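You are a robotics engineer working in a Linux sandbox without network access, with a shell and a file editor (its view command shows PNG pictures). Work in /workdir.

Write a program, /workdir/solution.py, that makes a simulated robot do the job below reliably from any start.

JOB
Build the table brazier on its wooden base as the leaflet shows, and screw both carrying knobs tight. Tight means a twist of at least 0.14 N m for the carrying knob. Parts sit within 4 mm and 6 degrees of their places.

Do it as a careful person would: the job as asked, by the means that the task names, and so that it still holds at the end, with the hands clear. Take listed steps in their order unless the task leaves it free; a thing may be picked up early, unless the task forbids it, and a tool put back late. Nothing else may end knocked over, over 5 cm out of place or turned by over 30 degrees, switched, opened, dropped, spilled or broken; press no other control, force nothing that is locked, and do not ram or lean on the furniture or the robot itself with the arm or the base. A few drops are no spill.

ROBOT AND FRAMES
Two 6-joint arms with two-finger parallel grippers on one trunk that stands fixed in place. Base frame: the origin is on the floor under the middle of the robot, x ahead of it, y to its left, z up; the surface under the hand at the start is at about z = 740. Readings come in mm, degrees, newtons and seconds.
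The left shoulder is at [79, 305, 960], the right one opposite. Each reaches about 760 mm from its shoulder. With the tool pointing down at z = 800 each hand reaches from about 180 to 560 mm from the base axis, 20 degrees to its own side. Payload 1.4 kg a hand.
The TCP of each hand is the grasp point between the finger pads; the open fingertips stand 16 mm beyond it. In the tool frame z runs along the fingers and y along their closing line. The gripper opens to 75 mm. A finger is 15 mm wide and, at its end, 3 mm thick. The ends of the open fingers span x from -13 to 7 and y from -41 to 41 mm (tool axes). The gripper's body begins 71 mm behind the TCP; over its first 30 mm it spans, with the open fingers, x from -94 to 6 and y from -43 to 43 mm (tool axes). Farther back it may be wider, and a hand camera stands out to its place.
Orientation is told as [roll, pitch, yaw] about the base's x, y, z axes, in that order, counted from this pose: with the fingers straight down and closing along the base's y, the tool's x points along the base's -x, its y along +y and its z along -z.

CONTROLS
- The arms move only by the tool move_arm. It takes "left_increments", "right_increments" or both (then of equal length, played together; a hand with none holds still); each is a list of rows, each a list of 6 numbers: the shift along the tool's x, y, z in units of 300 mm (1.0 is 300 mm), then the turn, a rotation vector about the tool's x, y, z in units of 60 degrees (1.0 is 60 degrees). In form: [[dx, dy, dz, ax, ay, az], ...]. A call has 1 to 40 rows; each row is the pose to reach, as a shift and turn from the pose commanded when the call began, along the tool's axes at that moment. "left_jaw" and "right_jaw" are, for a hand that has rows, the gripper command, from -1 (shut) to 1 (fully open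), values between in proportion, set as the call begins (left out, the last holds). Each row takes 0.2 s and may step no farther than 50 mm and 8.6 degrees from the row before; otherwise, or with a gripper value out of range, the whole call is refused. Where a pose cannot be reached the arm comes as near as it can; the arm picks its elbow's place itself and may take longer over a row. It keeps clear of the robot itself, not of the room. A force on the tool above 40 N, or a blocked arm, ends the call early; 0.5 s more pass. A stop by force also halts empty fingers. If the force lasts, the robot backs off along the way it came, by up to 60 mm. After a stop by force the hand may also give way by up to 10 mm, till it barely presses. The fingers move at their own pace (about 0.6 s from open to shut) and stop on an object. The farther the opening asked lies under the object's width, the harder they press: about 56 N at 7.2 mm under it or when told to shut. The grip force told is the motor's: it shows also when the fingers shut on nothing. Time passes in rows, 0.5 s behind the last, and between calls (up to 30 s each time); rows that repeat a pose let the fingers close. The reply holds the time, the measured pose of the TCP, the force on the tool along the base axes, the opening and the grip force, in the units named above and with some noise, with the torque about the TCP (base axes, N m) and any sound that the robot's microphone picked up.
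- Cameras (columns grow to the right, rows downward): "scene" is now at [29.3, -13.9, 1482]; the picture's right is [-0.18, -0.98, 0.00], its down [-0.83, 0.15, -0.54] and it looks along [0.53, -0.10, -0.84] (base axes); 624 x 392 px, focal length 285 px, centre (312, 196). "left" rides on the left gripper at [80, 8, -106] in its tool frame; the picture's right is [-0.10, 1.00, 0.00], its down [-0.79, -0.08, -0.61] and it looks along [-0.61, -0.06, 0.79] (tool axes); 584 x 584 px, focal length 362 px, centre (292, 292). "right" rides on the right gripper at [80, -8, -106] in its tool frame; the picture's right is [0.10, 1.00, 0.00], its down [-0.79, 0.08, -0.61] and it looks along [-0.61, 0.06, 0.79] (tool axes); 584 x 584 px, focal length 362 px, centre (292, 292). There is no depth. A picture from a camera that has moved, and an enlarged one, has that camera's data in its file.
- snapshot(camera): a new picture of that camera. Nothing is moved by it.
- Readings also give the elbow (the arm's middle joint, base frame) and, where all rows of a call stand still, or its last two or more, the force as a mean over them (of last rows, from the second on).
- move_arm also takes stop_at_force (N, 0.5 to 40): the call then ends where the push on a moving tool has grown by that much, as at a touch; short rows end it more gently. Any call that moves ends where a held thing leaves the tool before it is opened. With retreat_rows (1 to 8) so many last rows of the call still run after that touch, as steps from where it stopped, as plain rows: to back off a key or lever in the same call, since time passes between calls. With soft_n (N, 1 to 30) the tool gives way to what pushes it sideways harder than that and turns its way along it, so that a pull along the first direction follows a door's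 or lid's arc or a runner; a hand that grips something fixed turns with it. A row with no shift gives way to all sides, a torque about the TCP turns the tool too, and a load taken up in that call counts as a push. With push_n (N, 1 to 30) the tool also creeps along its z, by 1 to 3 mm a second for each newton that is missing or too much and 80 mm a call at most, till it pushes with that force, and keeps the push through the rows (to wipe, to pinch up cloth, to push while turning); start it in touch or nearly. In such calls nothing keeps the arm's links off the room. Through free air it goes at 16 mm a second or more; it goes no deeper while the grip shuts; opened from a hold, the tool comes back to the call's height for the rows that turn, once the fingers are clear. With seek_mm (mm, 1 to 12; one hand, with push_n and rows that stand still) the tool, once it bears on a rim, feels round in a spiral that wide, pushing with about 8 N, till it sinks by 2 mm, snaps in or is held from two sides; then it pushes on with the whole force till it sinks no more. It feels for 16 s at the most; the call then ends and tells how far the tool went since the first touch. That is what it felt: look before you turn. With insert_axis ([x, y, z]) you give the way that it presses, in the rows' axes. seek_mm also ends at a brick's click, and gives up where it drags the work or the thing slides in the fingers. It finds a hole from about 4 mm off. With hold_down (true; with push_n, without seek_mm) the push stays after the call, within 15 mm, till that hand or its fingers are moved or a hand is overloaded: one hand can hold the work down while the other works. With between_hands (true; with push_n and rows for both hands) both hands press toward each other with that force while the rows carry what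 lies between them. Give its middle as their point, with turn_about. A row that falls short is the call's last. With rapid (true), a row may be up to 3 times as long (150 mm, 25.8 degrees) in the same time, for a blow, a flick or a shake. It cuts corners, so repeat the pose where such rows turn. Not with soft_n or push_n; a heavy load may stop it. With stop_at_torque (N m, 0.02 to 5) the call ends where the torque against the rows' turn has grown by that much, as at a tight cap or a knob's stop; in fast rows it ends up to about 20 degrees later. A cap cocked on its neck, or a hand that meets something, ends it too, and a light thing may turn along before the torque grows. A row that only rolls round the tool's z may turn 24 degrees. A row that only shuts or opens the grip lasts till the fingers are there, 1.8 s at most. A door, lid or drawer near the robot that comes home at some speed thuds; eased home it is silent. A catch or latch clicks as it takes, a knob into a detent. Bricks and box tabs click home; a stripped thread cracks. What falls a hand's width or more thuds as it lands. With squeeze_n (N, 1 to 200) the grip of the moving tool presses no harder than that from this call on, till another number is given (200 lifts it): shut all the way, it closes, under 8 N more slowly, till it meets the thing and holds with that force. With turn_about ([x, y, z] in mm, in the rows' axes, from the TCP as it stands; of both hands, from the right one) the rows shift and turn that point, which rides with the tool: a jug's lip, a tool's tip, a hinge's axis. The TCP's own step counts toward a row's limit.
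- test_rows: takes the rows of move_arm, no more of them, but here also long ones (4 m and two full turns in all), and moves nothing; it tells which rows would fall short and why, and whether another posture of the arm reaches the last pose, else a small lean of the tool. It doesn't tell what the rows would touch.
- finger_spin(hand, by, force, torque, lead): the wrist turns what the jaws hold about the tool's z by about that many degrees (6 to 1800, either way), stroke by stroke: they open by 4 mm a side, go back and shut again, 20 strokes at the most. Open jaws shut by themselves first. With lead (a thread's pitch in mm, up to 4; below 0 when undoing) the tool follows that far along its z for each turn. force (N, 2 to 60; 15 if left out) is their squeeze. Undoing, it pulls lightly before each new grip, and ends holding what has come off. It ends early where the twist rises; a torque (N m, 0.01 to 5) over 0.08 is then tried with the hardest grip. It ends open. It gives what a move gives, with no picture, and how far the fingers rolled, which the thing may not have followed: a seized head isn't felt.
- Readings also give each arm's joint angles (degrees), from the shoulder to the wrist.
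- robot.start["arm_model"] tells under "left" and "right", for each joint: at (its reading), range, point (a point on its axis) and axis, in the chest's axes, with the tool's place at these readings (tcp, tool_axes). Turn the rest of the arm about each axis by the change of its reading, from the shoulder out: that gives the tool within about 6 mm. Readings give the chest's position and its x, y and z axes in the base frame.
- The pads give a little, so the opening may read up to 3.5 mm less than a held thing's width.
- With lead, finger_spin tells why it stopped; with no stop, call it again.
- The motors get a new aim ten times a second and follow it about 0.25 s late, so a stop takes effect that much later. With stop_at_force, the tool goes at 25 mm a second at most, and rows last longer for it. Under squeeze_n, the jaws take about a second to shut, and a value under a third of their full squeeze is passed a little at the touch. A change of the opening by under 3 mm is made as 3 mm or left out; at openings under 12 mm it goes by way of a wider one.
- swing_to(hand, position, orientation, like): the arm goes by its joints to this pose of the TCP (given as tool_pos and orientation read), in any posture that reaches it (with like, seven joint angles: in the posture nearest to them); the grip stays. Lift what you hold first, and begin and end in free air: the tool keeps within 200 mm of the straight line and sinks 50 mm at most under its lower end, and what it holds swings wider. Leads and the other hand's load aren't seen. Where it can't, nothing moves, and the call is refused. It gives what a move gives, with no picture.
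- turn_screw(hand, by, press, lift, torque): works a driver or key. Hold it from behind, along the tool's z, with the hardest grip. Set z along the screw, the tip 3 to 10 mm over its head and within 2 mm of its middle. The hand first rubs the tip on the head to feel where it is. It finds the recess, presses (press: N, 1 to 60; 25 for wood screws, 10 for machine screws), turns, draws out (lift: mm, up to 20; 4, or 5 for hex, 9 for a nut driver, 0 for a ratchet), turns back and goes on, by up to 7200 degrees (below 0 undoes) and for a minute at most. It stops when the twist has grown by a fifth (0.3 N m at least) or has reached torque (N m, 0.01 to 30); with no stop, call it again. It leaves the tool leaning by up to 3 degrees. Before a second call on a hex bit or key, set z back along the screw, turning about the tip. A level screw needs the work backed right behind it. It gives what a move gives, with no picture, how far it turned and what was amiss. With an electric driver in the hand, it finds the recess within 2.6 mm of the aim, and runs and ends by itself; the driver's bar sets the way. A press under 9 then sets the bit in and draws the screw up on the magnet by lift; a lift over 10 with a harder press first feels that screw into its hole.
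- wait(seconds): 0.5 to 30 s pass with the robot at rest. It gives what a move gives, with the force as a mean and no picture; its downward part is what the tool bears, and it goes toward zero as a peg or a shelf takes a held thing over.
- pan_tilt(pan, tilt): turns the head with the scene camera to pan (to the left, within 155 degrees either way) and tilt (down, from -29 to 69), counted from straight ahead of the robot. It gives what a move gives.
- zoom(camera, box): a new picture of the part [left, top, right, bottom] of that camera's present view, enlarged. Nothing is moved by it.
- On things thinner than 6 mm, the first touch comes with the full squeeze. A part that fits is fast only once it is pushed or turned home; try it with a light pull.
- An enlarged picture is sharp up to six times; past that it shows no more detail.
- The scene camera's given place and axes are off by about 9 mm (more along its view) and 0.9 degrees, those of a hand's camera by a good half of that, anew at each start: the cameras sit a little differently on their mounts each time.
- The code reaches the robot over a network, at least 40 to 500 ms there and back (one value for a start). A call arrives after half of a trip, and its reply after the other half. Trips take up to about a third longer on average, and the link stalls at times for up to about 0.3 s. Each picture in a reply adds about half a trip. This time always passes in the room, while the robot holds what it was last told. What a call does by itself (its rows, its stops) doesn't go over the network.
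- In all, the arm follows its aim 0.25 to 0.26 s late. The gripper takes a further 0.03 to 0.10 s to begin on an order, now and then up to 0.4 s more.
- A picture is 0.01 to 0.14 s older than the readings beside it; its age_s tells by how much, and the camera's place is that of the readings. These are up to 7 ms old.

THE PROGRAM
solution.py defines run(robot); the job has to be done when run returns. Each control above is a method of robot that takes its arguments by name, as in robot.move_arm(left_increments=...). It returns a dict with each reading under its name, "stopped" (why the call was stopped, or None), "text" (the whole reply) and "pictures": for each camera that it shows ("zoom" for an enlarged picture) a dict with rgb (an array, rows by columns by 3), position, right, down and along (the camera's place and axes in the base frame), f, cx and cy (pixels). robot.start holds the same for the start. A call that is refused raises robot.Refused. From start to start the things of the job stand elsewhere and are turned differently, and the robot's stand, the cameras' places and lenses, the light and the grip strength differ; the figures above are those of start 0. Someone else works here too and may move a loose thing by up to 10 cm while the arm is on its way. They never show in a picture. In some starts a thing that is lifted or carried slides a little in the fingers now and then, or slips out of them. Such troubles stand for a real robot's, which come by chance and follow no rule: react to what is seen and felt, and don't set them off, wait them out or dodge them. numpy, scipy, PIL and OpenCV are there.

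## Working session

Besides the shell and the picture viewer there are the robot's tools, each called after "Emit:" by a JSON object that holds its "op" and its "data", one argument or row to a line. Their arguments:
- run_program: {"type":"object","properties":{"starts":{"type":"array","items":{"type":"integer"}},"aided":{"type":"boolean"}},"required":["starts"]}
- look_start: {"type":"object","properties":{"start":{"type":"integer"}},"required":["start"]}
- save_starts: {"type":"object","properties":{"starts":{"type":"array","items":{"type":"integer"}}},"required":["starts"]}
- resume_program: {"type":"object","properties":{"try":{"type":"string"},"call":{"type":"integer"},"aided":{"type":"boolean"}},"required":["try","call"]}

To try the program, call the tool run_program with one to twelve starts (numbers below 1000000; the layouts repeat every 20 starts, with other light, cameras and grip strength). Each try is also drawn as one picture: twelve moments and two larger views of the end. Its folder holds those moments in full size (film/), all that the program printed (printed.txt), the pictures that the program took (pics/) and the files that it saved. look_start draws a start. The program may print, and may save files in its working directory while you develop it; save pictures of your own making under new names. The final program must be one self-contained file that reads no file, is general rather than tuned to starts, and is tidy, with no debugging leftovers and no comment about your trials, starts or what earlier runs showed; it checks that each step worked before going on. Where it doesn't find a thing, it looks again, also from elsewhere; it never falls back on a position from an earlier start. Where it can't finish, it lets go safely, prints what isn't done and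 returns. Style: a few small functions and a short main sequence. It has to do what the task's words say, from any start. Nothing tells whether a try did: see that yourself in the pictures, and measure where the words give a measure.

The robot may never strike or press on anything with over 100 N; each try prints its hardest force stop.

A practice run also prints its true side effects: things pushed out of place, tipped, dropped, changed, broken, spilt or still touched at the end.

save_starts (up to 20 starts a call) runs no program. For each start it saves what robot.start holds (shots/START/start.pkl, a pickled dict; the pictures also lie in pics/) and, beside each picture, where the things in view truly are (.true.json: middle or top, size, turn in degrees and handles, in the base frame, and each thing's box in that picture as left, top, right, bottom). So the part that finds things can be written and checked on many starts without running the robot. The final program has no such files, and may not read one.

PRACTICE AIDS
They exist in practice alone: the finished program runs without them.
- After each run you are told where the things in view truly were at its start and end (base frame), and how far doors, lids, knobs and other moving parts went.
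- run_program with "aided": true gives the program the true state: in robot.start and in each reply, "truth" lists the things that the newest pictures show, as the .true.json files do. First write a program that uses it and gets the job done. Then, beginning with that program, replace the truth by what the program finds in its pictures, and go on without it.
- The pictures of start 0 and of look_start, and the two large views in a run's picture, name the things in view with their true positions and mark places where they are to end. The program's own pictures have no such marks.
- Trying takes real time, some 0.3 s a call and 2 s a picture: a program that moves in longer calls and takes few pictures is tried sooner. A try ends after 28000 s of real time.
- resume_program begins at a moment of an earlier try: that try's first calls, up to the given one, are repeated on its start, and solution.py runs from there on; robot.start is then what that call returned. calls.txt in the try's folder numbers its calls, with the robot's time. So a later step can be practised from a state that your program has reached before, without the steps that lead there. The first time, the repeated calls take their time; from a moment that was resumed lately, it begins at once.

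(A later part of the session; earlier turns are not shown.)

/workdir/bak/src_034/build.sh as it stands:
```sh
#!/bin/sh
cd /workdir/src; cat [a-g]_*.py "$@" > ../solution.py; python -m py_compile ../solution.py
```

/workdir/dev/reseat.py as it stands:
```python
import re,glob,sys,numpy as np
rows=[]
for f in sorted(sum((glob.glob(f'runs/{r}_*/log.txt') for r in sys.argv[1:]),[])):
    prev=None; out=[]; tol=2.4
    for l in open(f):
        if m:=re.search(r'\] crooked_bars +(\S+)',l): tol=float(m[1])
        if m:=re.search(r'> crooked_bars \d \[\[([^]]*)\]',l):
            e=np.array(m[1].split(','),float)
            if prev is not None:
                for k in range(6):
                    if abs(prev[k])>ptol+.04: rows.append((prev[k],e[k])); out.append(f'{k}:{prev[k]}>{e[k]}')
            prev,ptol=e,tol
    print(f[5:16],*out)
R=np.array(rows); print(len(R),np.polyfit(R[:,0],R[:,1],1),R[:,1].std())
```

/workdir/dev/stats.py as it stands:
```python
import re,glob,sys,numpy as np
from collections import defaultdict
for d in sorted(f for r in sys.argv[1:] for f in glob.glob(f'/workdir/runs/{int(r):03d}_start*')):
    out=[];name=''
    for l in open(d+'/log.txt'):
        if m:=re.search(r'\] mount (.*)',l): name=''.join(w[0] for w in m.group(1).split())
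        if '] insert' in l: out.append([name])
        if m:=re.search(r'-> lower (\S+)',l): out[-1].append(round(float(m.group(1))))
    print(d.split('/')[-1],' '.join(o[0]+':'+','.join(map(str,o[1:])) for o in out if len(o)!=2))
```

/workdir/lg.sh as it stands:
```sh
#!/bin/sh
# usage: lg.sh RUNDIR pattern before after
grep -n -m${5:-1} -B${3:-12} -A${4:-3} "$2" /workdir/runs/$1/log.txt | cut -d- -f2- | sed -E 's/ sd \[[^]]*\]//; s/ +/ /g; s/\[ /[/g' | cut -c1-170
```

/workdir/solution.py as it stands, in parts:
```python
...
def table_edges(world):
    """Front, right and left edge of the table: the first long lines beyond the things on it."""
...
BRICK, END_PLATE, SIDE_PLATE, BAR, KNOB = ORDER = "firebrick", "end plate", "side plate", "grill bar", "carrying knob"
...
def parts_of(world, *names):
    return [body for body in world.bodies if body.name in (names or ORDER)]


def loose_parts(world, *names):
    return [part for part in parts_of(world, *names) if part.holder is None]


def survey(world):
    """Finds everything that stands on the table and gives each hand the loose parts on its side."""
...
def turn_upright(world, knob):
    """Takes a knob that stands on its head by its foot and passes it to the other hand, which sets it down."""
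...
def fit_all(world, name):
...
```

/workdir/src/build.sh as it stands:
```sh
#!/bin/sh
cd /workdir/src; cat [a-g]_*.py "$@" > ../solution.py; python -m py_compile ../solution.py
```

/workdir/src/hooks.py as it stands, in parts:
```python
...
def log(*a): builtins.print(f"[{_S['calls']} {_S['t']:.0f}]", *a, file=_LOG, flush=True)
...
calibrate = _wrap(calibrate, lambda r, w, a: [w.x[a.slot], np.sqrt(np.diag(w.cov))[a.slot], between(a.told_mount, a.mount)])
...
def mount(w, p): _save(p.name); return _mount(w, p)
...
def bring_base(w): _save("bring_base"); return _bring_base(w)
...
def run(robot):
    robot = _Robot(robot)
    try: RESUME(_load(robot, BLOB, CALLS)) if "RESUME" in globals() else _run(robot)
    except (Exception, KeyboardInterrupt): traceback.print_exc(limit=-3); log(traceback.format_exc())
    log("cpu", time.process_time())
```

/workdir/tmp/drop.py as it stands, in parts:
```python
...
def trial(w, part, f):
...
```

Emit:
{"op": "run_program", "data": {
  "starts": [56,63,71,72,73,74,75,77,78,79,80,81]
}}

```text
start 56: the program ran to its end; ended at 1704 s after 1092 calls; force stops 0; side effects: none; picture: runs/037_start56/film.png
truly, at the start (base frame, mm): brazier base middle [492.0, -30.0, 763.0], turned -92.0 degrees; firebrick middle [335.0, 360.0, 751.0], turned -163.0 degrees; firebrick middle [318.0, 191.0, 751.0], turned 54.0 degrees; firebrick middle [313.0, -146.0, 751.0], turned -166.0 degrees; firebrick middle [339.0, -405.0, 751.0], turned 43.0 degrees; notched end plate middle [478.0, 280.0, 792.0], turned -67.0 degrees; side plate middle [563.0, 315.0, 781.0], turned -67.0 degrees; notched end plate middle [520.0, 298.0, 792.0], turned -67.0 degrees; side plate middle [605.0, 333.0, 781.0], turned -67.0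 degrees; grill bar middle [483.0, -360.0, 767.0], turned -105.0 degrees; grill bar middle [522.0, -371.0, 767.0], turned -105.0 degrees; grill bar middle [560.0, -381.0, 767.0], turned -105.0 degrees; grill bar middle [599.0, -391.0, 767.0], turned -105.0 degrees; grill bar middle [638.0, -402.0, 767.0], turned -105.0 degrees; grill bar middle [676.0, -412.0, 767.0], turned -105.0 degrees; carrying knob middle [327.0, 3.0, 758.0], turned -109.0 degrees
truly, at the end (base frame, mm): brazier base middle [380.0, 24.0, 763.0], turned -89.0 degrees; firebrick middle [413.0, 76.0, 775.0], turned 91.0 degrees; firebrick middle [344.0, 74.0, 775.0], turned 91.0 degrees; firebrick middle [415.0, -27.0, 775.0], turned -89.0 degrees; firebrick middle [346.0, -29.0, 775.0], turned 91.0 degrees; notched end plate middle [382.0, -83.0, 806.0], turned 1.0 degrees; side plate middle [453.0, 25.0, 805.0], turned -89.0 degrees; notched end plate middle [377.0, 129.0, 806.0], turned 1.0 degrees; side plate middle [305.0, 21.0, 805.0], turned 91.0 degrees; grill bar middle [437.0, 24.0, 846.0], turned 91.0 degrees; grill bar middle [414.0, 24.0, 846.0], turned 92.0 degrees; grill bar middle [390.0, 24.0, 846.0], turned 91.0 degrees; grill bar middle [367.0, 23.0, 846.0], turned 91.0 degrees; grill bar middle [345.0, 23.0, 846.0], turned 91.0 degrees; grill bar middle [322.0, 23.0, 846.0], turned 91.0 degrees; carrying knob middle [376.0, 174.0, 779.0], turned -26.0 degrees
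The brazier is built and both knobs are tight.

start 63: the program ran to its end; ended at 1764 s after 1101 calls; force stops 0; side effects: none; picture: runs/037_start63/film.png
truly, at the start (base frame, mm): brazier base middle [506.0, 21.0, 763.0], turned 87.0 degrees; firebrick middle [370.0, 364.0, 751.0], turned 82.0 degrees; firebrick middle [324.0, 119.0, 751.0], turned -21.0 degrees; firebrick middle [281.0, -90.0, 751.0], turned -104.0 degrees; firebrick middle [282.0, -271.0, 751.0], turned -104.0 degrees; notched end plate middle [465.0, 397.0, 792.0], turned -110.0 degrees; side plate middle [551.0, 366.0, 781.0], turned -110.0 degrees; notched end plate middle [508.0, 381.0, 792.0], turned -110.0 degrees; side plate middle [595.0, 351.0, 781.0], turned -110.0 degrees; grill bar middle [361.0, -318.0, 767.0], turned -84.0 degrees; grill bar middle [401.0, -314.0, 767.0], turned -84.0 degrees; grill bar middle [441.0, -310.0, 767.0], turned -84.0 degrees; grill bar middle [481.0, -305.0, 767.0], turned -84.0 degrees; grill bar middle [520.0, -301.0, 767.0], turned -84.0 degrees; grill bar middle [560.0, -297.0, 767.0], turned -84.0 degrees; carrying knob middle [313.0, 39.0, 758.0], turned -179.0 degrees
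truly, at the end (base frame, mm): brazier base middle [365.0, 34.0, 763.0], turned 94.0 degrees; firebrick middle [397.0, 87.0, 775.0], turned 94.0 degrees; firebrick middle [327.0, 83.0, 775.0], turned -86.0 degrees; firebrick middle [403.0, -15.0, 775.0], turned -86.0 degrees; firebrick middle [334.0, -20.0, 775.0], turned 95.0 degrees; notched end plate middle [372.0, -72.0, 806.0], turned -176.0 degrees; side plate middle [439.0, 40.0, 805.0], turned 94.0 degrees; notched end plate middle [358.0, 140.0, 806.0], turned -176.0 degrees; side plate middle [292.0, 28.0, 805.0], turned -86.0 degrees; grill bar middle [423.0, 36.0, 846.0], turned 94.0 degrees; grill bar middle [400.0, 35.0, 846.0], turned 94.0 degrees; grill bar middle [377.0, 33.0, 846.0], turned 94.0 degrees; grill bar middle [354.0, 31.0, 846.0], turned 94.0 degrees; grill bar middle [331.0, 30.0, 846.0], turned 94.0 degrees; grill bar middle [308.0, 29.0, 846.0], turned 94.0 degrees; carrying knob middle [355.0, 183.0, 779.0], turned -96.0 degrees
The brazier is built and both knobs are tight.

start 71: the program ran to its end; ended at 2200 s after 1141 calls; force stops 0; side effects: none; picture: runs/037_start71/film.png
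truly, at the start (base frame, mm): brazier base middle [567.0, -61.0, 763.0], turned -84.0 degrees; firebrick middle [339.0, 363.0, 751.0], turned 41.0 degrees; firebrick middle [380.0, 21.0, 751.0], turned -34.0 degrees; firebrick middle [315.0, -224.0, 751.0], turned -27.0 degrees; firebrick middle [343.0, -376.0, 751.0], turned 29.0 degrees; notched end plate middle [448.0, 288.0, 792.0], turned -93.0 degrees; side plate middle [540.0, 284.0, 781.0], turned -93.0 degrees; notched end plate middle [494.0, 286.0, 792.0], turned -93.0 degrees; side plate middle [586.0, 282.0, 781.0], turned -93.0 degrees; grill bar middle [497.0, -378.0, 767.0], turned -109.0 degrees; grill bar middle [535.0, -391.0, 767.0], turned -109.0 degrees; grill bar middle [572.0, -404.0, 767.0], turned -109.0 degrees; grill bar middle [610.0, -417.0, 767.0], turned -109.0 degrees; grill bar middle [648.0, -430.0, 767.0], turned -109.0 degrees; grill bar middle [686.0, -444.0, 767.0], turned -109.0 degrees; carrying knob middle [284.0, -57.0, 758.0], turned 71.0 degrees
truly, at the end (base frame, mm): brazier base middle [357.0, 9.0, 763.0], turned -92.0 degrees; firebrick middle [394.0, 59.0, 775.0], turned -92.0 degrees; firebrick middle [324.0, 62.0, 775.0], turned -93.0 degrees; firebrick middle [391.0, -43.0, 775.0], turned 88.0 degrees; firebrick middle [321.0, -41.0, 775.0], turned 88.0 degrees; notched end plate middle [353.0, -97.0, 806.0], turned -2.0 degrees; side plate middle [431.0, 6.0, 805.0], turned -92.0 degrees; notched end plate middle [361.0, 115.0, 806.0], turned -2.0 degrees; side plate middle [283.0, 12.0, 805.0], turned -92.0 degrees; grill bar middle [415.0, 8.0, 846.0], turned 88.0 degrees; grill bar middle [392.0, 7.0, 846.0], turned 88.0 degrees; grill bar middle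 [369.0, 7.0, 846.0], turned 88.0 degrees; grill bar middle [346.0, 8.0, 846.0], turned 88.0 degrees; grill bar middle [323.0, 10.0, 846.0], turned 88.0 degrees; grill bar middle [299.0, 10.0, 846.0], turned 88.0 degrees; carrying knob middle [363.0, 159.0, 779.0], turned 150.0 degrees
The brazier is built and both knobs are tight.

start 72: the program ran to its end; ended at 1982 s after 1182 calls; force stops 0; side effects: none; picture: runs/037_start72/film.png
truly, at the start (base frame, mm): brazier base middle [519.0, -24.0, 763.0], turned -91.0 degrees; firebrick middle [335.0, 277.0, 751.0], turned 107.0 degrees; firebrick middle [328.0, 116.0, 751.0], turned -120.0 degrees; firebrick middle [315.0, -229.0, 751.0], turned 110.0 degrees; firebrick middle [363.0, -403.0, 751.0], turned -51.0 degrees; notched end plate middle [475.0, 358.0, 792.0], turned -111.0 degrees; side plate middle [561.0, 326.0, 781.0], turned -111.0 degrees; notched end plate middle [518.0, 342.0, 792.0], turned -111.0 degrees; grill bar middle [459.0, -367.0, 767.0], turned -83.0 degrees; grill bar middle [499.0, -362.0, 767.0], turned -83.0 degrees; grill bar middle [539.0, -357.0, 767.0], turned -83.0 degrees; grill bar middle [578.0, -352.0, 767.0], turned -83.0 degrees; grill bar middle [618.0, -347.0, 767.0], turned -83.0 degrees; grill bar middle [658.0, -342.0, 767.0], turned -83.0 degrees; carrying knob middle [349.0, -47.0, 758.0], turned 32.0 degrees; carrying knob middle [371.0, -108.0, 758.0], turned 86.0 degrees
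truly, at the end (base frame, mm): brazier base middle [375.0, 30.0, 763.0], turned -86.0 degrees; firebrick middle [405.0, 84.0, 775.0], turned 94.0 degrees; firebrick middle [337.0, 79.0, 775.0], turned -86.0 degrees; firebrick middle [413.0, -18.0, 775.0], turned -85.0 degrees; firebrick middle [344.0, -23.0, 775.0], turned 94.0 degrees; notched end plate middle [382.0, -75.0, 806.0], turned -176.0 degrees; side plate middle [448.0, 36.0, 805.0], turned 94.0 degrees; notched end plate middle [366.0, 136.0, 806.0], turned -176.0 degrees; side plate middle [300.0, 25.0, 805.0], turned -86.0 degrees; grill bar middle [432.0, 33.0, 846.0], turned 94.0 degrees; grill bar middle [408.0, 33.0, 846.0], turned 94.0 degrees; grill bar middle [386.0, 30.0, 846.0], turned 94.0 degrees; grill bar middle [363.0, 32.0, 846.0], turned -85.0 degrees; grill bar middle [340.0, 28.0, 846.0], turned -86.0 degrees; grill bar middle [317.0, 26.0, 846.0], turned -86.0 degrees; carrying knob middle [364.0, 180.0, 779.0], turned 116.0 degrees
The brazier is built and both knobs are tight.

start 73: the program ran to its end; ended at 1743 s after 1110 calls; force stops 0; side effects: none; picture: runs/037_start73/film.png
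truly, at the start (base frame, mm): brazier base middle [540.0, 36.0, 763.0], turned -97.0 degrees; firebrick middle [348.0, 450.0, 751.0], turned 139.0 degrees; firebrick middle [336.0, 105.0, 751.0], turned -103.0 degrees; firebrick middle [310.0, -198.0, 751.0], turned -6.0 degrees; firebrick middle [300.0, -346.0, 751.0], turned -97.0 degrees; notched end plate middle [506.0, 364.0, 792.0], turned -82.0 degrees; side plate middle [597.0, 377.0, 781.0], turned -82.0 degrees; notched end plate middle [551.0, 370.0, 792.0], turned -82.0 degrees; side plate middle [642.0, 383.0, 781.0], turned -82.0 degrees; grill bar middle [418.0, -300.0, 767.0], turned -103.0 degrees; grill bar middle [457.0, -309.0, 767.0], turned -103.0 degrees; grill bar middle [496.0, -318.0, 767.0], turned -103.0 degrees; grill bar middle [535.0, -327.0, 767.0], turned -103.0 degrees; grill bar middle [574.0, -336.0, 767.0], turned -103.0 degrees; grill bar middle [613.0, -345.0, 767.0], turned -103.0 degrees; carrying knob middle [334.0, 275.0, 758.0], turned 90.0 degrees
truly, at the end (base frame, mm): brazier base middle [370.0, 29.0, 763.0], turned -88.0 degrees; firebrick middle [402.0, 82.0, 775.0], turned 92.0 degrees; firebrick middle [332.0, 80.0, 775.0], turned -88.0 degrees; firebrick middle [406.0, -21.0, 775.0], turned 92.0 degrees; firebrick middle [336.0, -23.0, 775.0], turned 93.0 degrees; notched end plate middle [373.0, -77.0, 806.0], turned 2.0 degrees; side plate middle [443.0, 31.0, 805.0], turned -88.0 degrees; notched end plate middle [366.0, 135.0, 806.0], turned 2.0 degrees; side plate middle [296.0, 27.0, 805.0], turned 92.0 degrees; grill bar middle [427.0, 31.0, 846.0], turned 92.0 degrees; grill bar middle [403.0, 32.0, 846.0], turned 92.0 degrees; grill bar middle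 [381.0, 31.0, 846.0], turned 92.0 degrees; grill bar middle [358.0, 29.0, 846.0], turned 92.0 degrees; grill bar middle [335.0, 27.0, 846.0], turned 92.0 degrees; grill bar middle [311.0, 27.0, 846.0], turned 92.0 degrees; carrying knob middle [364.0, 179.0, 779.0], turned 173.0 degrees
The brazier is built and both knobs are tight.

start 74: the program ran to its end; ended at 1886 s after 1143 calls; force stops 0; side effects: none; picture: runs/037_start74/film.png
truly, at the start (base frame, mm): brazier base middle [534.0, -22.0, 763.0], turned -89.0 degrees; firebrick middle [330.0, 383.0, 751.0], turned -94.0 degrees; firebrick middle [349.0, -6.0, 751.0], turned -41.0 degrees; firebrick middle [382.0, -163.0, 751.0], turned -101.0 degrees; firebrick middle [318.0, -356.0, 751.0], turned -97.0 degrees; notched end plate middle [529.0, 288.0, 792.0], turned -69.0 degrees; side plate middle [615.0, 321.0, 781.0], turned -69.0 degrees; notched end plate middle [572.0, 304.0, 792.0], turned -69.0 degrees; side plate middle [658.0, 338.0, 781.0], turned -69.0 degrees; grill bar middle [431.0, -368.0, 767.0], turned -98.0 degrees; grill bar middle [471.0, -373.0, 767.0], turned -98.0 degrees; grill bar middle [510.0, -379.0, 767.0], turned -98.0 degrees; grill bar middle [550.0, -384.0, 767.0], turned -98.0 degrees; grill bar middle [589.0, -389.0, 767.0], turned -98.0 degrees; grill bar middle [629.0, -394.0, 767.0], turned -98.0 degrees; carrying knob middle [403.0, 367.0, 758.0], turned 130.0 degrees
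truly, at the end (base frame, mm): brazier base middle [371.0, 25.0, 763.0], turned -88.0 degrees; firebrick middle [403.0, 78.0, 775.0], turned -88.0 degrees; firebrick middle [334.0, 75.0, 775.0], turned -88.0 degrees; firebrick middle [408.0, -24.0, 775.0], turned 93.0 degrees; firebrick middle [338.0, -28.0, 775.0], turned 93.0 degrees; notched end plate middle [375.0, -81.0, 806.0], turned 2.0 degrees; side plate middle [444.0, 29.0, 805.0], turned -87.0 degrees; notched end plate middle [366.0, 131.0, 806.0], turned -178.0 degrees; side plate middle [297.0, 22.0, 805.0], turned 93.0 degrees; grill bar middle [428.0, 28.0, 846.0], turned 92.0 degrees; grill bar middle [405.0, 26.0, 846.0], turned 93.0 degrees; grill bar middle [382.0, 26.0, 846.0], turned 93.0 degrees; grill bar middle [360.0, 23.0, 846.0], turned 93.0 degrees; grill bar middle [336.0, 23.0, 846.0], turned 93.0 degrees; grill bar middle [314.0, 21.0, 846.0], turned 93.0 degrees; carrying knob middle [364.0, 175.0, 779.0], turned 137.0 degrees
Setback: the firebrick is not where it was expected
The brazier is built and both knobs are tight.

start 75: the program ran to its end; ended at 2142 s after 1134 calls; force stops 0; side effects: none; picture: runs/037_start75/film.png
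truly, at the start (base frame, mm): brazier base middle [494.0, -34.0, 763.0], turned -94.0 degrees; firebrick middle [290.0, 443.0, 751.0], turned 163.0 degrees; firebrick middle [296.0, 266.0, 751.0], turned -23.0 degrees; firebrick middle [308.0, -103.0, 751.0], turned -68.0 degrees; firebrick middle [257.0, -304.0, 751.0], turned -155.0 degrees; notched end plate middle [432.0, 246.0, 792.0], turned -67.0 degrees; side plate middle [517.0, 282.0, 781.0], turned -67.0 degrees; notched end plate middle [475.0, 264.0, 792.0], turned -67.0 degrees; side plate middle [560.0, 299.0, 781.0], turned -67.0 degrees; grill bar middle [394.0, -366.0, 767.0], turned -88.0 degrees; grill bar middle [434.0, -364.0, 767.0], turned -88.0 degrees; grill bar middle [473.0, -363.0, 767.0], turned -88.0 degrees; grill bar middle [513.0, -361.0, 767.0], turned -88.0 degrees; grill bar middle [553.0, -360.0, 767.0], turned -88.0 degrees; grill bar middle [593.0, -358.0, 767.0], turned -88.0 degrees; carrying knob middle [307.0, 30.0, 758.0], turned 42.0 degrees
truly, at the end (base frame, mm): brazier base middle [338.0, -13.0, 763.0], turned -98.0 degrees; firebrick middle [379.0, 33.0, 775.0], turned 82.0 degrees; firebrick middle [310.0, 42.0, 775.0], turned -98.0 degrees; firebrick middle [365.0, -69.0, 775.0], turned 82.0 degrees; firebrick middle [297.0, -60.0, 775.0], turned -98.0 degrees; notched end plate middle [324.0, -119.0, 806.0], turned -8.0 degrees; side plate middle [411.0, -23.0, 805.0], turned -98.0 degrees; notched end plate middle [352.0, 92.0, 806.0], turned -8.0 degrees; side plate middle [265.0, -4.0, 805.0], turned -98.0 degrees; grill bar middle [394.0, -22.0, 846.0], turned 82.0 degrees; grill bar middle [372.0, -20.0, 846.0], turned 82.0 degrees; grill bar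 middle [349.0, -15.0, 846.0], turned 82.0 degrees; grill bar middle [326.0, -12.0, 846.0], turned 82.0 degrees; grill bar middle [303.0, -8.0, 846.0], turned -98.0 degrees; grill bar middle [280.0, -5.0, 846.0], turned -98.0 degrees; carrying knob middle [317.0, -162.0, 779.0], turned -45.0 degrees
The brazier is built and both knobs are tight.

start 77: the program ran to its end; ended at 1947 s after 1190 calls; force stops 0; side effects: none; picture: runs/037_start77/film.png
truly, at the start (base frame, mm): brazier base middle [552.0, -7.0, 763.0], turned -95.0 degrees; firebrick middle [328.0, 394.0, 751.0], turned -55.0 degrees; firebrick middle [381.0, 254.0, 751.0], turned -156.0 degrees; firebrick middle [366.0, -113.0, 751.0], turned 165.0 degrees; firebrick middle [304.0, -369.0, 751.0], turned 92.0 degrees; notched end plate middle [529.0, 299.0, 792.0], turned -65.0 degrees; side plate middle [613.0, 338.0, 781.0], turned -65.0 degrees; notched end plate middle [571.0, 319.0, 792.0], turned -65.0 degrees; side plate middle [655.0, 357.0, 781.0], turned -65.0 degrees; grill bar middle [444.0, -339.0, 767.0], turned -96.0 degrees; grill bar middle [484.0, -343.0, 767.0], turned -96.0 degrees; grill bar middle [523.0, -347.0, 767.0], turned -96.0 degrees; grill bar middle [563.0, -351.0, 767.0], turned -96.0 degrees; grill bar middle [603.0, -355.0, 767.0], turned -96.0 degrees; grill bar middle [643.0, -358.0, 767.0], turned -96.0 degrees; carrying knob middle [325.0, 172.0, 758.0], turned -65.0 degrees
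truly, at the end (base frame, mm): brazier base middle [382.0, 28.0, 763.0], turned -87.0 degrees; firebrick middle [413.0, 81.0, 775.0], turned -87.0 degrees; firebrick middle [343.0, 77.0, 775.0], turned 93.0 degrees; firebrick middle [419.0, -22.0, 775.0], turned -87.0 degrees; firebrick middle [349.0, -26.0, 775.0], turned -87.0 degrees; notched end plate middle [388.0, -78.0, 806.0], turned 3.0 degrees; side plate middle [456.0, 32.0, 805.0], turned -87.0 degrees; notched end plate middle [376.0, 134.0, 806.0], turned -177.0 degrees; side plate middle [308.0, 24.0, 805.0], turned 93.0 degrees; grill bar middle [439.0, 29.0, 846.0], turned 93.0 degrees; grill bar middle [417.0, 29.0, 846.0], turned 94.0 degrees; grill bar middle [394.0, 27.0, 846.0], turned 93.0 degrees; grill bar middle [371.0, 29.0, 846.0], turned 93.0 degrees; grill bar middle [348.0, 25.0, 846.0], turned 93.0 degrees; grill bar middle [324.0, 24.0, 846.0], turned 93.0 degrees; carrying knob middle [373.0, 178.0, 779.0], turned 18.0 degrees
The brazier is built and both knobs are tight.

start 78: the program ran to its end; ended at 1775 s after 1054 calls; force stops 0; side effects: none; picture: runs/037_start78/film.png
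truly, at the start (base frame, mm): brazier base middle [515.0, -60.0, 763.0], turned -83.0 degrees; firebrick middle [310.0, 305.0, 751.0], turned 77.0 degrees; firebrick middle [318.0, 121.0, 751.0], turned 160.0 degrees; firebrick middle [332.0, -50.0, 751.0], turned -113.0 degrees; firebrick middle [315.0, -398.0, 751.0], turned 127.0 degrees; notched end plate middle [385.0, 301.0, 792.0], turned -90.0 degrees; side plate middle [477.0, 301.0, 781.0], turned -90.0 degrees; notched end plate middle [431.0, 301.0, 792.0], turned -90.0 degrees; side plate middle [523.0, 302.0, 781.0], turned -90.0 degrees; grill bar middle [417.0, -405.0, 767.0], turned -98.0 degrees; grill bar middle [456.0, -411.0, 767.0], turned -98.0 degrees; grill bar middle [496.0, -417.0, 767.0], turned -98.0 degrees; grill bar middle [536.0, -423.0, 767.0], turned -98.0 degrees; grill bar middle [575.0, -429.0, 767.0], turned -98.0 degrees; grill bar middle [615.0, -435.0, 767.0], turned -98.0 degrees; carrying knob middle [242.0, 217.0, 758.0], turned -79.0 degrees
truly, at the end (base frame, mm): brazier base middle [354.0, 12.0, 763.0], turned -89.0 degrees; firebrick middle [388.0, 64.0, 775.0], turned 91.0 degrees; firebrick middle [318.0, 62.0, 775.0], turned 91.0 degrees; firebrick middle [390.0, -39.0, 775.0], turned -89.0 degrees; firebrick middle [320.0, -41.0, 775.0], turned -88.0 degrees; notched end plate middle [357.0, -94.0, 806.0], turned 1.0 degrees; side plate middle [428.0, 14.0, 805.0], turned -89.0 degrees; notched end plate middle [352.0, 118.0, 806.0], turned 1.0 degrees; side plate middle [280.0, 10.0, 805.0], turned -89.0 degrees; grill bar middle [412.0, 13.0, 846.0], turned 92.0 degrees; grill bar middle [389.0, 13.0, 846.0], turned 91.0 degrees; grill bar middle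 [366.0, 13.0, 846.0], turned 92.0 degrees; grill bar middle [343.0, 14.0, 846.0], turned 91.0 degrees; grill bar middle [319.0, 10.0, 846.0], turned 91.0 degrees; grill bar middle [297.0, 10.0, 846.0], turned 91.0 degrees; carrying knob middle [350.0, 162.0, 779.0], turned 3.0 degrees
The brazier is built and both knobs are tight.

start 79: the program ran to its end; ended at 1907 s after 1207 calls; force stops 0; side effects: none; picture: runs/037_start79/film.png
truly, at the start (base frame, mm): brazier base middle [558.0, -77.0, 763.0], turned -85.0 degrees; firebrick middle [450.0, 324.0, 751.0], turned -118.0 degrees; firebrick middle [387.0, 172.0, 751.0], turned 160.0 degrees; firebrick middle [370.0, -195.0, 751.0], turned 163.0 degrees; firebrick middle [331.0, -407.0, 751.0], turned 38.0 degrees; notched end plate middle [565.0, 239.0, 792.0], turned -64.0 degrees; side plate middle [648.0, 279.0, 781.0], turned -64.0 degrees; notched end plate middle [606.0, 259.0, 792.0], turned -64.0 degrees; side plate middle [689.0, 299.0, 781.0], turned -64.0 degrees; grill bar middle [429.0, -443.0, 767.0], turned -89.0 degrees; grill bar middle [469.0, -443.0, 767.0], turned -89.0 degrees; grill bar middle [509.0, -442.0, 767.0], turned -89.0 degrees; grill bar middle [549.0, -441.0, 767.0], turned -89.0 degrees; grill bar middle [589.0, -441.0, 767.0], turned -89.0 degrees; grill bar middle [629.0, -440.0, 767.0], turned -89.0 degrees; carrying knob middle [291.0, -66.0, 758.0], turned 43.0 degrees
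truly, at the end (base frame, mm): brazier base middle [381.0, 30.0, 763.0], turned -87.0 degrees; firebrick middle [414.0, 83.0, 775.0], turned 93.0 degrees; firebrick middle [345.0, 80.0, 775.0], turned 93.0 degrees; firebrick middle [419.0, -19.0, 775.0], turned -87.0 degrees; firebrick middle [349.0, -23.0, 775.0], turned 93.0 degrees; notched end plate middle [387.0, -75.0, 806.0], turned 3.0 degrees; side plate middle [456.0, 34.0, 805.0], turned -87.0 degrees; notched end plate middle [377.0, 136.0, 806.0], turned 3.0 degrees; side plate middle [308.0, 27.0, 805.0], turned 93.0 degrees; grill bar middle [440.0, 32.0, 846.0], turned 93.0 degrees; grill bar middle [416.0, 33.0, 846.0], turned 93.0 degrees; grill bar middle [394.0, 29.0, 846.0], turned 93.0 degrees; grill bar middle [371.0, 30.0, 846.0], turned -87.0 degrees; grill bar middle [347.0, 30.0, 846.0], turned -87.0 degrees; grill bar middle [325.0, 28.0, 846.0], turned -87.0 degrees; carrying knob middle [374.0, 180.0, 779.0], turned 124.0 degrees
Setback: a side plate is not on the plate rack
The brazier is built and both knobs are tight.

start 80: the program ran to its end; ended at 2105 s after 1189 calls; force stops 0; side effects: none; picture: runs/037_start80/film.png
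truly, at the start (base frame, mm): brazier base middle [600.0, -98.0, 763.0], turned -90.0 degrees; firebrick middle [359.0, 195.0, 751.0], turned 103.0 degrees; firebrick middle [422.0, 33.0, 751.0], turned 20.0 degrees; firebrick middle [402.0, -349.0, 751.0], turned 135.0 degrees; firebrick middle [403.0, -480.0, 751.0], turned -89.0 degrees; notched end plate middle [462.0, 288.0, 792.0], turned -114.0 degrees; side plate middle [546.0, 251.0, 781.0], turned -114.0 degrees; notched end plate middle [504.0, 270.0, 792.0], turned -114.0 degrees; side plate middle [588.0, 232.0, 781.0], turned -114.0 degrees; grill bar middle [494.0, -474.0, 767.0], turned -92.0 degrees; grill bar middle [534.0, -475.0, 767.0], turned -92.0 degrees; grill bar middle [574.0, -477.0, 767.0], turned -92.0 degrees; grill bar middle [614.0, -478.0, 767.0], turned -92.0 degrees; grill bar middle [654.0, -479.0, 767.0], turned -92.0 degrees; grill bar middle [694.0, -481.0, 767.0], turned -92.0 degrees; carrying knob middle [423.0, -143.0, 758.0], turned -22.0 degrees
truly, at the end (base frame, mm): brazier base middle [371.0, 16.0, 763.0], turned -86.0 degrees; firebrick middle [402.0, 70.0, 775.0], turned 94.0 degrees; firebrick middle [333.0, 65.0, 775.0], turned -87.0 degrees; firebrick middle [409.0, -32.0, 775.0], turned -86.0 degrees; firebrick middle [339.0, -37.0, 775.0], turned 94.0 degrees; notched end plate middle [378.0, -89.0, 806.0], turned -176.0 degrees; side plate middle [445.0, 22.0, 805.0], turned 94.0 degrees; notched end plate middle [363.0, 122.0, 806.0], turned -176.0 degrees; side plate middle [297.0, 11.0, 805.0], turned -86.0 degrees; grill bar middle [428.0, 19.0, 846.0], turned 94.0 degrees; grill bar middle [405.0, 21.0, 846.0], turned -86.0 degrees; grill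 bar middle [381.0, 19.0, 846.0], turned -86.0 degrees; grill bar middle [359.0, 17.0, 846.0], turned -86.0 degrees; grill bar middle [336.0, 15.0, 846.0], turned -86.0 degrees; grill bar middle [314.0, 14.0, 846.0], turned -86.0 degrees; carrying knob middle [361.0, 166.0, 779.0], turned 60.0 degrees
The brazier is built and both knobs are tight.

start 81: the program ran to its end; ended at 2201 s after 1250 calls; force stops 0; side effects: none; picture: runs/037_start81/film.png
truly, at the start (base frame, mm): brazier base middle [509.0, -9.0, 763.0], turned -82.0 degrees; firebrick middle [372.0, 427.0, 751.0], turned -2.0 degrees; firebrick middle [268.0, 80.0, 751.0], turned -87.0 degrees; firebrick middle [282.0, -238.0, 751.0], turned -174.0 degrees; firebrick middle [326.0, -401.0, 751.0], turned 58.0 degrees; notched end plate middle [511.0, 388.0, 792.0], turned -122.0 degrees; side plate middle [589.0, 340.0, 781.0], turned -122.0 degrees; notched end plate middle [550.0, 364.0, 792.0], turned -122.0 degrees; side plate middle [628.0, 315.0, 781.0], turned -122.0 degrees; grill bar middle [446.0, -364.0, 767.0], turned -96.0 degrees; grill bar middle [486.0, -368.0, 767.0], turned -96.0 degrees; grill bar middle [525.0, -373.0, 767.0], turned -96.0 degrees; grill bar middle [565.0, -377.0, 767.0], turned -96.0 degrees; grill bar middle [605.0, -382.0, 767.0], turned -96.0 degrees; grill bar middle [645.0, -386.0, 767.0], turned -96.0 degrees; carrying knob middle [411.0, 224.0, 758.0], turned -101.0 degrees
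truly, at the end (base frame, mm): brazier base middle [362.0, 32.0, 763.0], turned -88.0 degrees; firebrick middle [395.0, 85.0, 775.0], turned -88.0 degrees; firebrick middle [325.0, 82.0, 775.0], turned -88.0 degrees; firebrick middle [400.0, -18.0, 775.0], turned -87.0 degrees; firebrick middle [329.0, -21.0, 775.0], turned -87.0 degrees; notched end plate middle [367.0, -74.0, 806.0], turned -177.0 degrees; side plate middle [436.0, 36.0, 805.0], turned 92.0 degrees; notched end plate middle [358.0, 138.0, 806.0], turned -177.0 degrees; side plate middle [288.0, 29.0, 805.0], turned -88.0 degrees; grill bar middle [419.0, 35.0, 846.0], turned 93.0 degrees; grill bar middle [397.0, 34.0, 846.0], turned 93.0 degrees; grill bar middle [373.0, 34.0, 846.0], turned 93.0 degrees; grill bar middle [351.0, 31.0, 846.0], turned 92.0 degrees; grill bar middle [327.0, 31.0, 846.0], turned 93.0 degrees; grill bar middle [305.0, 28.0, 846.0], turned 93.0 degrees; carrying knob middle [356.0, 182.0, 779.0], turned -18.0 degrees
Setback: the left arm stopped: stopped in row 4 (left hand): the held thing left the tool; the commanded pose is now the measured one
Setback: the right arm stopped: stopped in row 7 (right hand): the held thing left the tool; the commanded pose is now the measured one
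The brazier is built and both knobs are tight.
```

```bash
cd /workdir; cp -r src bak/src_037; ls runs/037_start81 | grep -v "^f[0-9]\|^state" | tr '\n' ' '; echo; for d in runs/037_*; do echo $d swings $(grep -c SWING $d/log.txt) short $(grep -c "short by" $d/log.txt) $(grep "> is_tight True" $d/log.txt | sed -E 's/.* T (\S+) idle \[[^,]*, ([^]]*)\].*/T=\1(\2)/') ; done; python dev/reseat.py 037; python dev/stats.py 37; grep -h SWING runs/037_*/log.txt | sed -E 's/ +/ /g' | head -30
```

```text
calls.txt film film.png log.txt pics printed.txt solution.py 
runs/037_start56 swings 5 short 0 T=0.45(0.11) T=0.46(0.11)
runs/037_start63 swings 1 short 0 T=0.59(0.11) T=0.49(0.1)
runs/037_start71 swings 3 short 0 T=0.51(0.14) T=0.5(0.11)
runs/037_start72 swings 3 short 0 T=0.44(0.12) T=0.54(0.12)
runs/037_start73 swings 1 short 0 T=0.4(0.11) T=0.51(0.12)
runs/037_start74 swings 3 short 0 T=0.49(0.09) T=0.45(0.11)
runs/037_start75 swings 3 short 0 T=0.51(0.12) T=0.55(0.1)
runs/037_start77 swings 2 short 0 T=0.42(0.12) T=0.33(0.12)
runs/037_start78 swings 1 short 0 T=0.53(0.13) T=0.49(0.12)
runs/037_start79 swings 3 short 0 T=0.5(0.1) T=0.49(0.1)
runs/037_start80 swings 7 short 3 T=0.46(0.12) T=0.37(0.13)
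runs/037_start81 swings 5 short 0 T=0.6(0.12) T=0.49(0.12)
037_start56
037_start63 3:3.5>2.4
037_start71 2:2.9>1.9 4:2.9>0.7
037_start72 2:3.0>1.1 4:-3.4>0.2
037_start73
037_start74 3:3.1>1.8 5:3.7>1.8
037_start75
037_start77 2:2.9>1.6
037_start78
037_start79 1:3.0>-0.8
037_start80 3:-3.7>-1.5
037_start81 2:-2.6>-1.5
11 [0.35504774 0.20616088] 1.3450245012976192
037_start56 f:3,3,-1 f:3,21,-1 ep:21,1 ck:14,13,7
037_start63 
037_start71 f:3,19,-1
037_start72 f:6,4,1 ck:12,11,6
037_start73 f:3,19,-1 sp:32,40,-1
037_start74 f:3,21,0 f:5,21,0 sp:38,6
037_start75 f:4,19,-1 f:4,4,1 f:4,21,0 ck:15,15,16,16,9
037_start77 f:5,22,0 sp:44,5
037_start78 f:5,21,0
037_start79 f:3,20,1 f:4,18,0 f:4,-1 sp:33,1
037_start80 f:5,18,2
037_start81 f:3,20,-1 f:5,6,3,6,18,6,0 ep: ck:15,14,14,14,14,14,8
[314 512] SWING left [-3.4 0. -5.6] [-3.0, -0.1, -3.2]
[332 538] SWING left [-0.3 0.3 -0.6] [-1.9, 3.3, -1.9]
[430 683] SWING left [ -4.9 2. -11.3] [-14.7, -3.6, -2.5]
[599 959] SWING right [-4.4 0.8 -3.8] [11.0, -3.7, -2.8]
[633 1012] SWING right [-5. 2.5 -8.2] [-1.5, 0.1, -1.4]
[316 562] SWING left [-0.9 0.2 -2.8] [2.8, -3.7, -1.3]
[330 680] SWING left [-0.5 0.5 -0.8] [0.1, -1.8, 2.1]
[605 1208] SWING right [-5.3 -0.4 -5.9] [13.7, -3.6, -1.9]
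[632 1265] SWING right [-6.2 1. -6.7] [-5.7, 1.5, -0.9]
[337 608] SWING left [-1.1 -0.1 -2. ] [-5.9, 7.9, -0.9]
[390 691] SWING left [-5. 0.3 -9.7] [-11.5, -1.2, -4.0]
[622 1095] SWING right [-4.9 0.7 -7. ] [4.2, 0.0, 0.6]
[294 504] SWING left [-0.6 0.3 -4.8] [2.8, -5.5, 0.0]
[331 576] SWING left [-0.5 -0.2 -0.2] [1.6, -0.5, 0.2]
[432 737] SWING left [-5.6 3.3 -9.2] [-1.6, -1.3, -1.3]
[647 1092] SWING right [-4.1 -0.2 -4.8] [5.3, -2.2, -0.6]
[334 678] SWING left [0.2 0.4 0.1] [4.7, -10.1, -0.4]
[383 769] SWING left [-3.2 -0.1 -5.6] [-3.3, 0.6, -2.0]
[403 804] SWING left [ 0.1 1.2 -2.5] [-1.6, 1.9, -1.1]
[335 586] SWING left [-0.5 -0.5 0. ] [5.7, -7.2, 1.6]
[679 1137] SWING right [-4.8 0.3 -4.2] [6.7, -1.6, -1.4]
[332 602] SWING left [-0.8 0.1 -0.6] [-3.1, 4.8, -0.5]
[364 592] SWING left [-4.1 2.2 -8. ] [-16.2, 0.2, -3.3]
[378 613] SWING left [-1.2 -0.5 -0.1] [5.9, -6.4, 0.6]
[711 1144] SWING right [-3.1 2.3 -6.3] [-12.4, 1.7, -0.8]
[176 354] SWING left [ 0.8 0.5 -0.2] [0.0, 0.5, 0.4]
[288 546] SWING right [ 0. 0.7 -1.8] [0.1, 0.2, 0.4]
[351 664] SWING left [-4.8 -0.6 -5.1] [7.7, -0.4, -2.4]
[366 687] SWING left [-0.3 0.2 -0.3] [1.5, -1.8, -0.3]
[439 808] SWING left [-1.1 -0.1 -3.6] [7.8, -5.0, -2.7]
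```

```bash
cd /workdir; ./lg.sh 037_start79 "TROUBLE" 8 22 | cut -c1-130; echo; grep -n "STOP\|> find_\|Setback" runs/037_start81/log.txt | cut -c1-150; ./lg.sh 037_start81 "STOP" 3 0 2 | cut -c1-130
```

```text
[434 700] -> mount [0. 0.1 0. 0.1 0. 0. ]
[434 700] CHECKPOINT side plate 434
[434 700] mount side plate
[434 700] pick left side plate -16 [0. 0. 0. 0.]
[437 709] fit 114 n=39 share 0.54 w 1342 d [-1.2 2.8 -1.6 0.3 0.5 0.4] 0.7s
[437 709] fit 115 n=11 share 0.56 w 437 d [-0. -2.9 0.1 -2.6 0. -0. ] 0.2s
[439 711] fit 116 n=39 share 0.50 w 1352 d [-0.7 0.3 -0.9 0.2 0.6 0. ] 0.7s
[439 711] fit 117 n=11 share 0.31 w 447 d [0.2 0.4 0. 0.4 -0. 0. ] 0.3s
286:[439 711] TROUBLE in pick a side plate is not on the plate rack
[439 711] TROUBLE in mount a side plate is not on the plate rack
[439 711] PRINT Setback: a side plate is not on the plate rack
[439 711] CHECKPOINT recover 439
[439 711] free_hands 
[445 725] survey 
[447 726] find base 0.5
[448 726] fit 118 n=44 share 0.61 w 2875 d [-0.5 0.5 1.7 -0.1 -0.1 0.3] 0.7s
[448 726] -> find True [378. 26. 740. -88.]
[448 726] find plate rack 0.5
[449 726] fit 119 n=28 share 0.52 w 1365 d [-5.3 -2.8 -0.7 0.1 -0.1 0. ] 0.6s
[449 726] -> find True [496. 321. 740. -75.]
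[449 726] find bar rack 0.5
[450 726] fit 120 n=9 share 0.62 w 1428 d [0.4 0.1 -1.3 0.2 0.2 -0. ] 0.5s
[450 726] -> find True [520. -451. 740. -90.]
[450 726] find_seated side plate
[451 726] fit 121 n=28 share 0.55 w 1421 d [0. -0.2 -0.3 0.1 -0.1 -0. ] 0.5s
[451 726] fit 122 n=11 share 0.59 w 631 d [0.5 2. 0.9 2.6 0. 0.1] 0.3s
[451 726] -> find_seated True
[451 726] find carrying knob 0.5
[452 726] fit 123 n=2 share 0.66 w 242 d [4.5 3.1 0.3 -0. 0. -0. ] 0.3s
[452 726] fit 124 n=2 share 0.34 w 235 d [11. 9.3 0.8 -0. -0. -0. ] 0.2s
[452 726] fit 125 n=2 share 0.66 w 242 d [4.6 3.1 0.1 -0. 0. -0. ] 0.2s

243:[341 637] STOP stopped in row 4 (left hand): the held thing left the tool; the commanded pose is now the measured one
246:[341 637] PRINT Setback: the left arm stopped: stopped in row 4 (left hand): the held thing left the tool; the commanded pose is now the measured 
263:[353 652]   -> find_seated True
430:[591 1080] STOP stopped in row 7 (right hand): the held thing left the tool; the commanded pose is now the measured one
433:[591 1080] PRINT Setback: the right arm stopped: stopped in row 7 (right hand): the held thing left the tool; the commanded pose is now the measur
450:[603 1096]   -> find_seated True
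[340 635] settle 4 err [0.3 1.4 -1. -0.2 0.2 0.1] bias [-6.8 -3.6 -13.7 1.3 -1.4 -0.1] q [14. 45. 54. 72. -4. -44.]
[340 635] -> pick 3.0 [-10.7 0. -75.1 0. 8.2 0. ]
[340 635] insert left base [106. 0. 24. 90.]
243:[341 637] STOP stopped in row 4 (left hand): the held thing left the tool; the commanded pose is now the measured one
-
[585 1069] fit 174 n=1 share 0.48 w 125 d [-0. 0. -0.1 -0. 0. 0. ] 0.2s
[588 1074] settle 2 err [0.2 -0.6 1.6 0.2 0.1 -0.2] bias [0.4 -1.8 1.8 0.3 0. 0.4] q [-15. 57. 48. 76. -2. 80.]
[589 1076] settle 1 err [0.1 0.3 -2.4 -0.2 -0. -0.2] bias [0.4 -1.8 1.8 0.3 0. 0.4] q [-15. 60. 50. 73. -2. 80.]
430:[591 1080] STOP stopped in row 7 (right hand): the held thing left the tool; the commanded pose is now the measured one
```

```bash
cd /workdir; for d in runs/0{19,22,34,37}_*; do awk -v d=$d '/\] pick /{p=$0} /left the tool|has left the fingers/{if(!(p in s)){s[p]=1; print d, p, "|", $1,$2}}' $d/log.txt; done | sed -E 's/ +/ /g; s/\[ ?-?[0-9]+\. [^]]*\]//' | cut -c1-110; ls runs | wc -l; cat tmp/drop.py
```

```text
runs/019_start50 [261 441] pick right firebrick 0  | [275 470]
runs/022_start52 [563 958] pick right grill bar 0  | [574 980]
runs/022_start53 [564 935] pick left side plate 0  | [575 956]
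runs/022_start60 [47 99] pick left firebrick 0  | [60 125]
runs/034_start65 [498 862] pick right grill bar 0  | [511 886]
runs/034_start67 [712 1249] pick right grill bar 0  | [722 1267]
runs/034_start69 [273 503] pick left firebrick 0  | [287 529]
runs/037_start81 [325 602] pick left end plate -8  | [341 637]
runs/037_start81 [580 1056] pick right grill bar 0  | [591 1080]
84
def drop_on_way(w, part, f):
    places = [part.place @ S for S in HALF_TURNS[:1 if part.name == KNOB else 2]]
    arm = fetch(w, part, [w.pose(w.base) @ place for place in places])
    place = handiest(w, arm, w.base, places)
    got = []; real = arm.follow
    arm.follow = lambda poses, opening=None: got.extend(poses)
    arm.travel(w.pose(w.base) @ way_in(part, place, part.rise + 18) @ inv(part.rel))
    del arm.follow
    k = int(f * (len(got) - 2))
    if k: arm.follow(got[:k])
    at = (arm.pose @ part.rel)[:3, 3]
    with suppress(Trouble): arm.follow(got[k:k + 3], arm.width + 8)
    log("DROPPED", part.name, f, "of", len(got), "rows at", at)
    return arm
def show(w, name):
    w.look_over()
    for t in _S["truth"]:
        if name in t["name"]: log("TRUE", t["name"], t["centre"], t["yaw"], t.get("tilt"))
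def trial(w, part, f):
    try: drop_on_way(w, part, f)
    except Trouble as e: log("SETBACK before drop", e)
    for k in range(3):
        try:
            _save("trial"); _recover(w); show(w, part.name.split()[-1]); survey(w)
            for knob in loose_parts(w, KNOB):
                if knob.upturned: turn_upright(w, knob)
            if not part.done: mount(w, part)
            part.done = True; log("RECOVERED", k); return
        except Trouble as e: log("SETBACK", e)
    raise Trouble("gave up")
```

```bash
cd /workdir; grep -l "turn_upright" runs/*/log.txt | tr '\n' ' '; echo; grep -l DROPPED runs/*/log.txt | tr '\n' ' '; echo; grep -h "DROPPED.*\(knob\|plate\)" -A30 runs/*/log.txt | grep "DROPPED\|TRUE" | cut -c1-120 | head -20; grep CHECKPOINT runs/037_start73/log.txt | tr '\n' ';' | sed -E 's/\[[0-9 ]*\] CHECKPOINT//g'; ls runs/022_start53/film
```

```text
runs/021_start41/log.txt runs/022_start56/log.txt 
runs/025_start52/log.txt runs/026_start52/log.txt runs/027_start52/log.txt runs/028_start52/log.txt runs/029_start52/log.txt runs/030_start52/log.txt runs/031_start52/log.txt runs/032_start52/log.txt runs/033_start52/log.txt 
[210 401] DROPPED carrying knob 0.3 of 31 rows at [355.1 406.8 777.5]
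[213 407] TRUE carrying knob [165.0, 423.0, 93.0] 68.0 98
[230 432] DROPPED carrying knob 0.5 of 35 rows at [ 347.2 -307.7  782.7]
[233 438] TRUE carrying knob [165.0, 423.0, 93.0] 68.0 98
[248 466] DROPPED end plate 0.5 of 27 rows at [492.8 166.2 860.7]
[251 475] TRUE notched end plate [493.0, 163.0, 790.0] -137.0 34
[251 475] TRUE side plate [560.0, 326.0, 781.0] -111.0 4
[251 475] TRUE notched end plate [518.0, 342.0, 792.0] -111.0 0
[251 475] TRUE side plate [604.0, 310.0, 781.0] -110.0 0
[267 502] DROPPED end plate 0.0 of 26 rows at [519.7 337.3 774.4]
[270 511] TRUE notched end plate [495.0, 160.0, 791.0] -136.0 30
[270 511] TRUE side plate [563.0, 325.0, 781.0] -111.0 2
[270 511] TRUE notched end plate [547.0, 333.0, 798.0] -111.0 47
[270 511] TRUE side plate [605.0, 309.0, 781.0] -110.0 0
[273 522] TRUE trouble the plate rack is not where it was expected
 bring_base 47; firebrick 117; firebrick 147; firebrick 197; firebrick 233; end plate 264; end plate 298; side plate 337; side plate 401; grill bar 443; grill bar 475; grill bar 511; grill bar 541; grill bar 568; grill bar 605; carrying knob 639; tighten 669; carrying knob 843; tighten 879; return_racks 1092; recover 1104; return_racks 1110;00_0s.png
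01_52s.png
02_97s.png
03_157s.png
04_259s.png
05_409s.png
06_567s.png
07_763s.png
08_943s.png
09_992s.png
10_1019s.png
11_1034s.png
```

View /workdir/runs/037_start81/film.png

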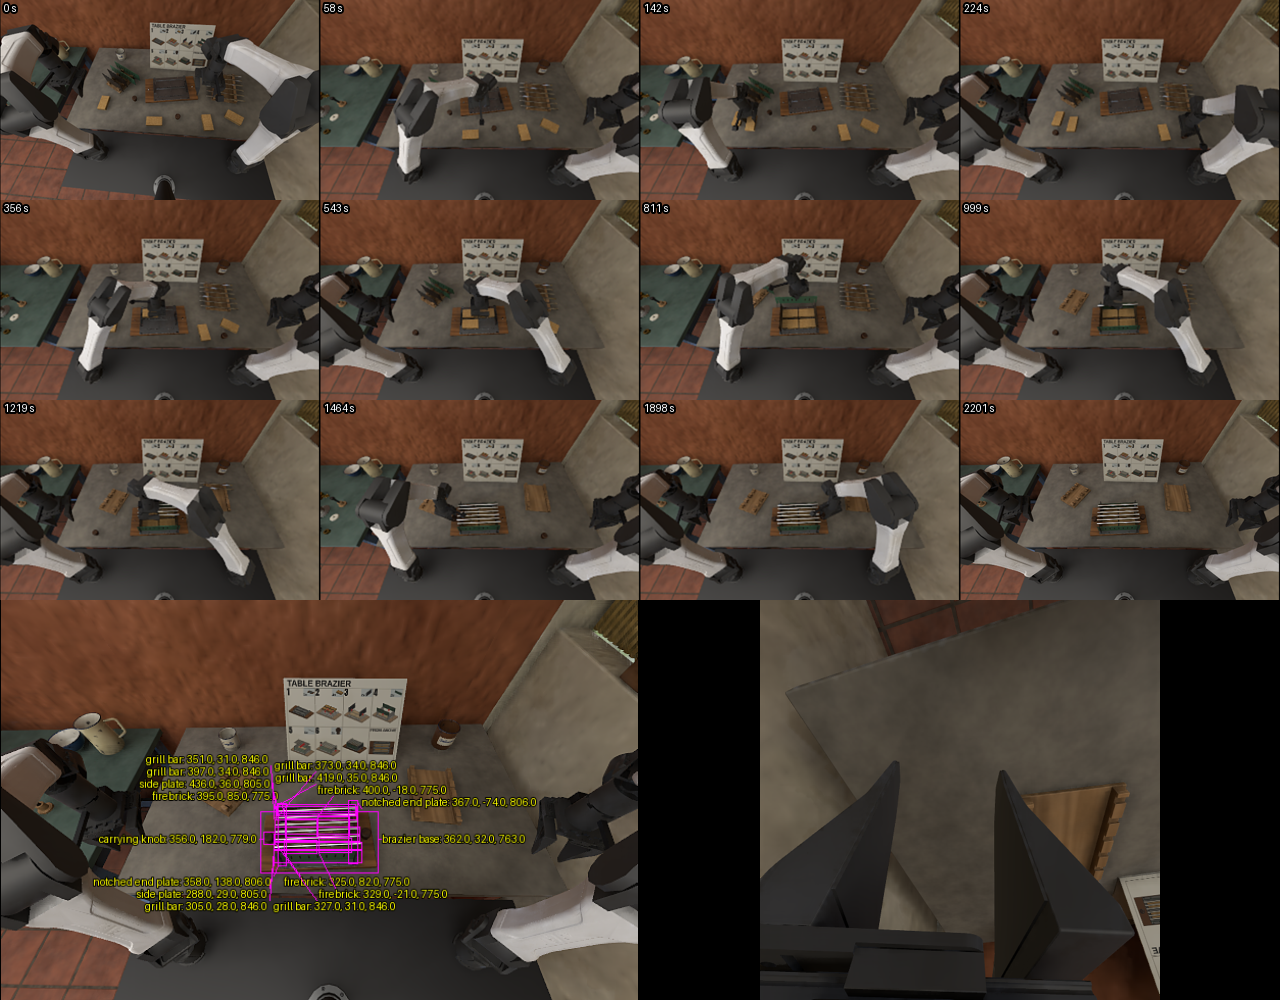

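```bash
cd /workdir; cat > tmp/platedrops.py <<'E'

SAVE = False
def build(world):
    survey(world); world.table = table_edges(world)
    for arm in world.arms.values(): calibrate(world, arm)
    for knob in loose_parts(world, KNOB):
        if knob.upturned: turn_upright(world, knob)
    bring_base(world); fit_all(world, BRICK)
    global SAVE; SAVE = True
    rng = np.random.default_rng()
    plates = parts_of(world, END_PLATE, SIDE_PLATE); first = rng.integers(4)
    try:
        for k, part in enumerate(plates):
            if k >= first: trial(world, part, round(rng.choice([0, .08, .15, .25, .35, .5]), 2))
            else: mount(world, part); part.done = True
    except Trouble as e: log("GAVE UP", e)
    raise KeyboardInterrupt
E
src/build.sh hooks.py; cat tmp/drop.py tmp/platedrops.py >> solution.py; sed -i 's/traceback.print_exc(limit=-3); //' solution.py; python -m py_compile solution.py
```

```text
(no output)
```

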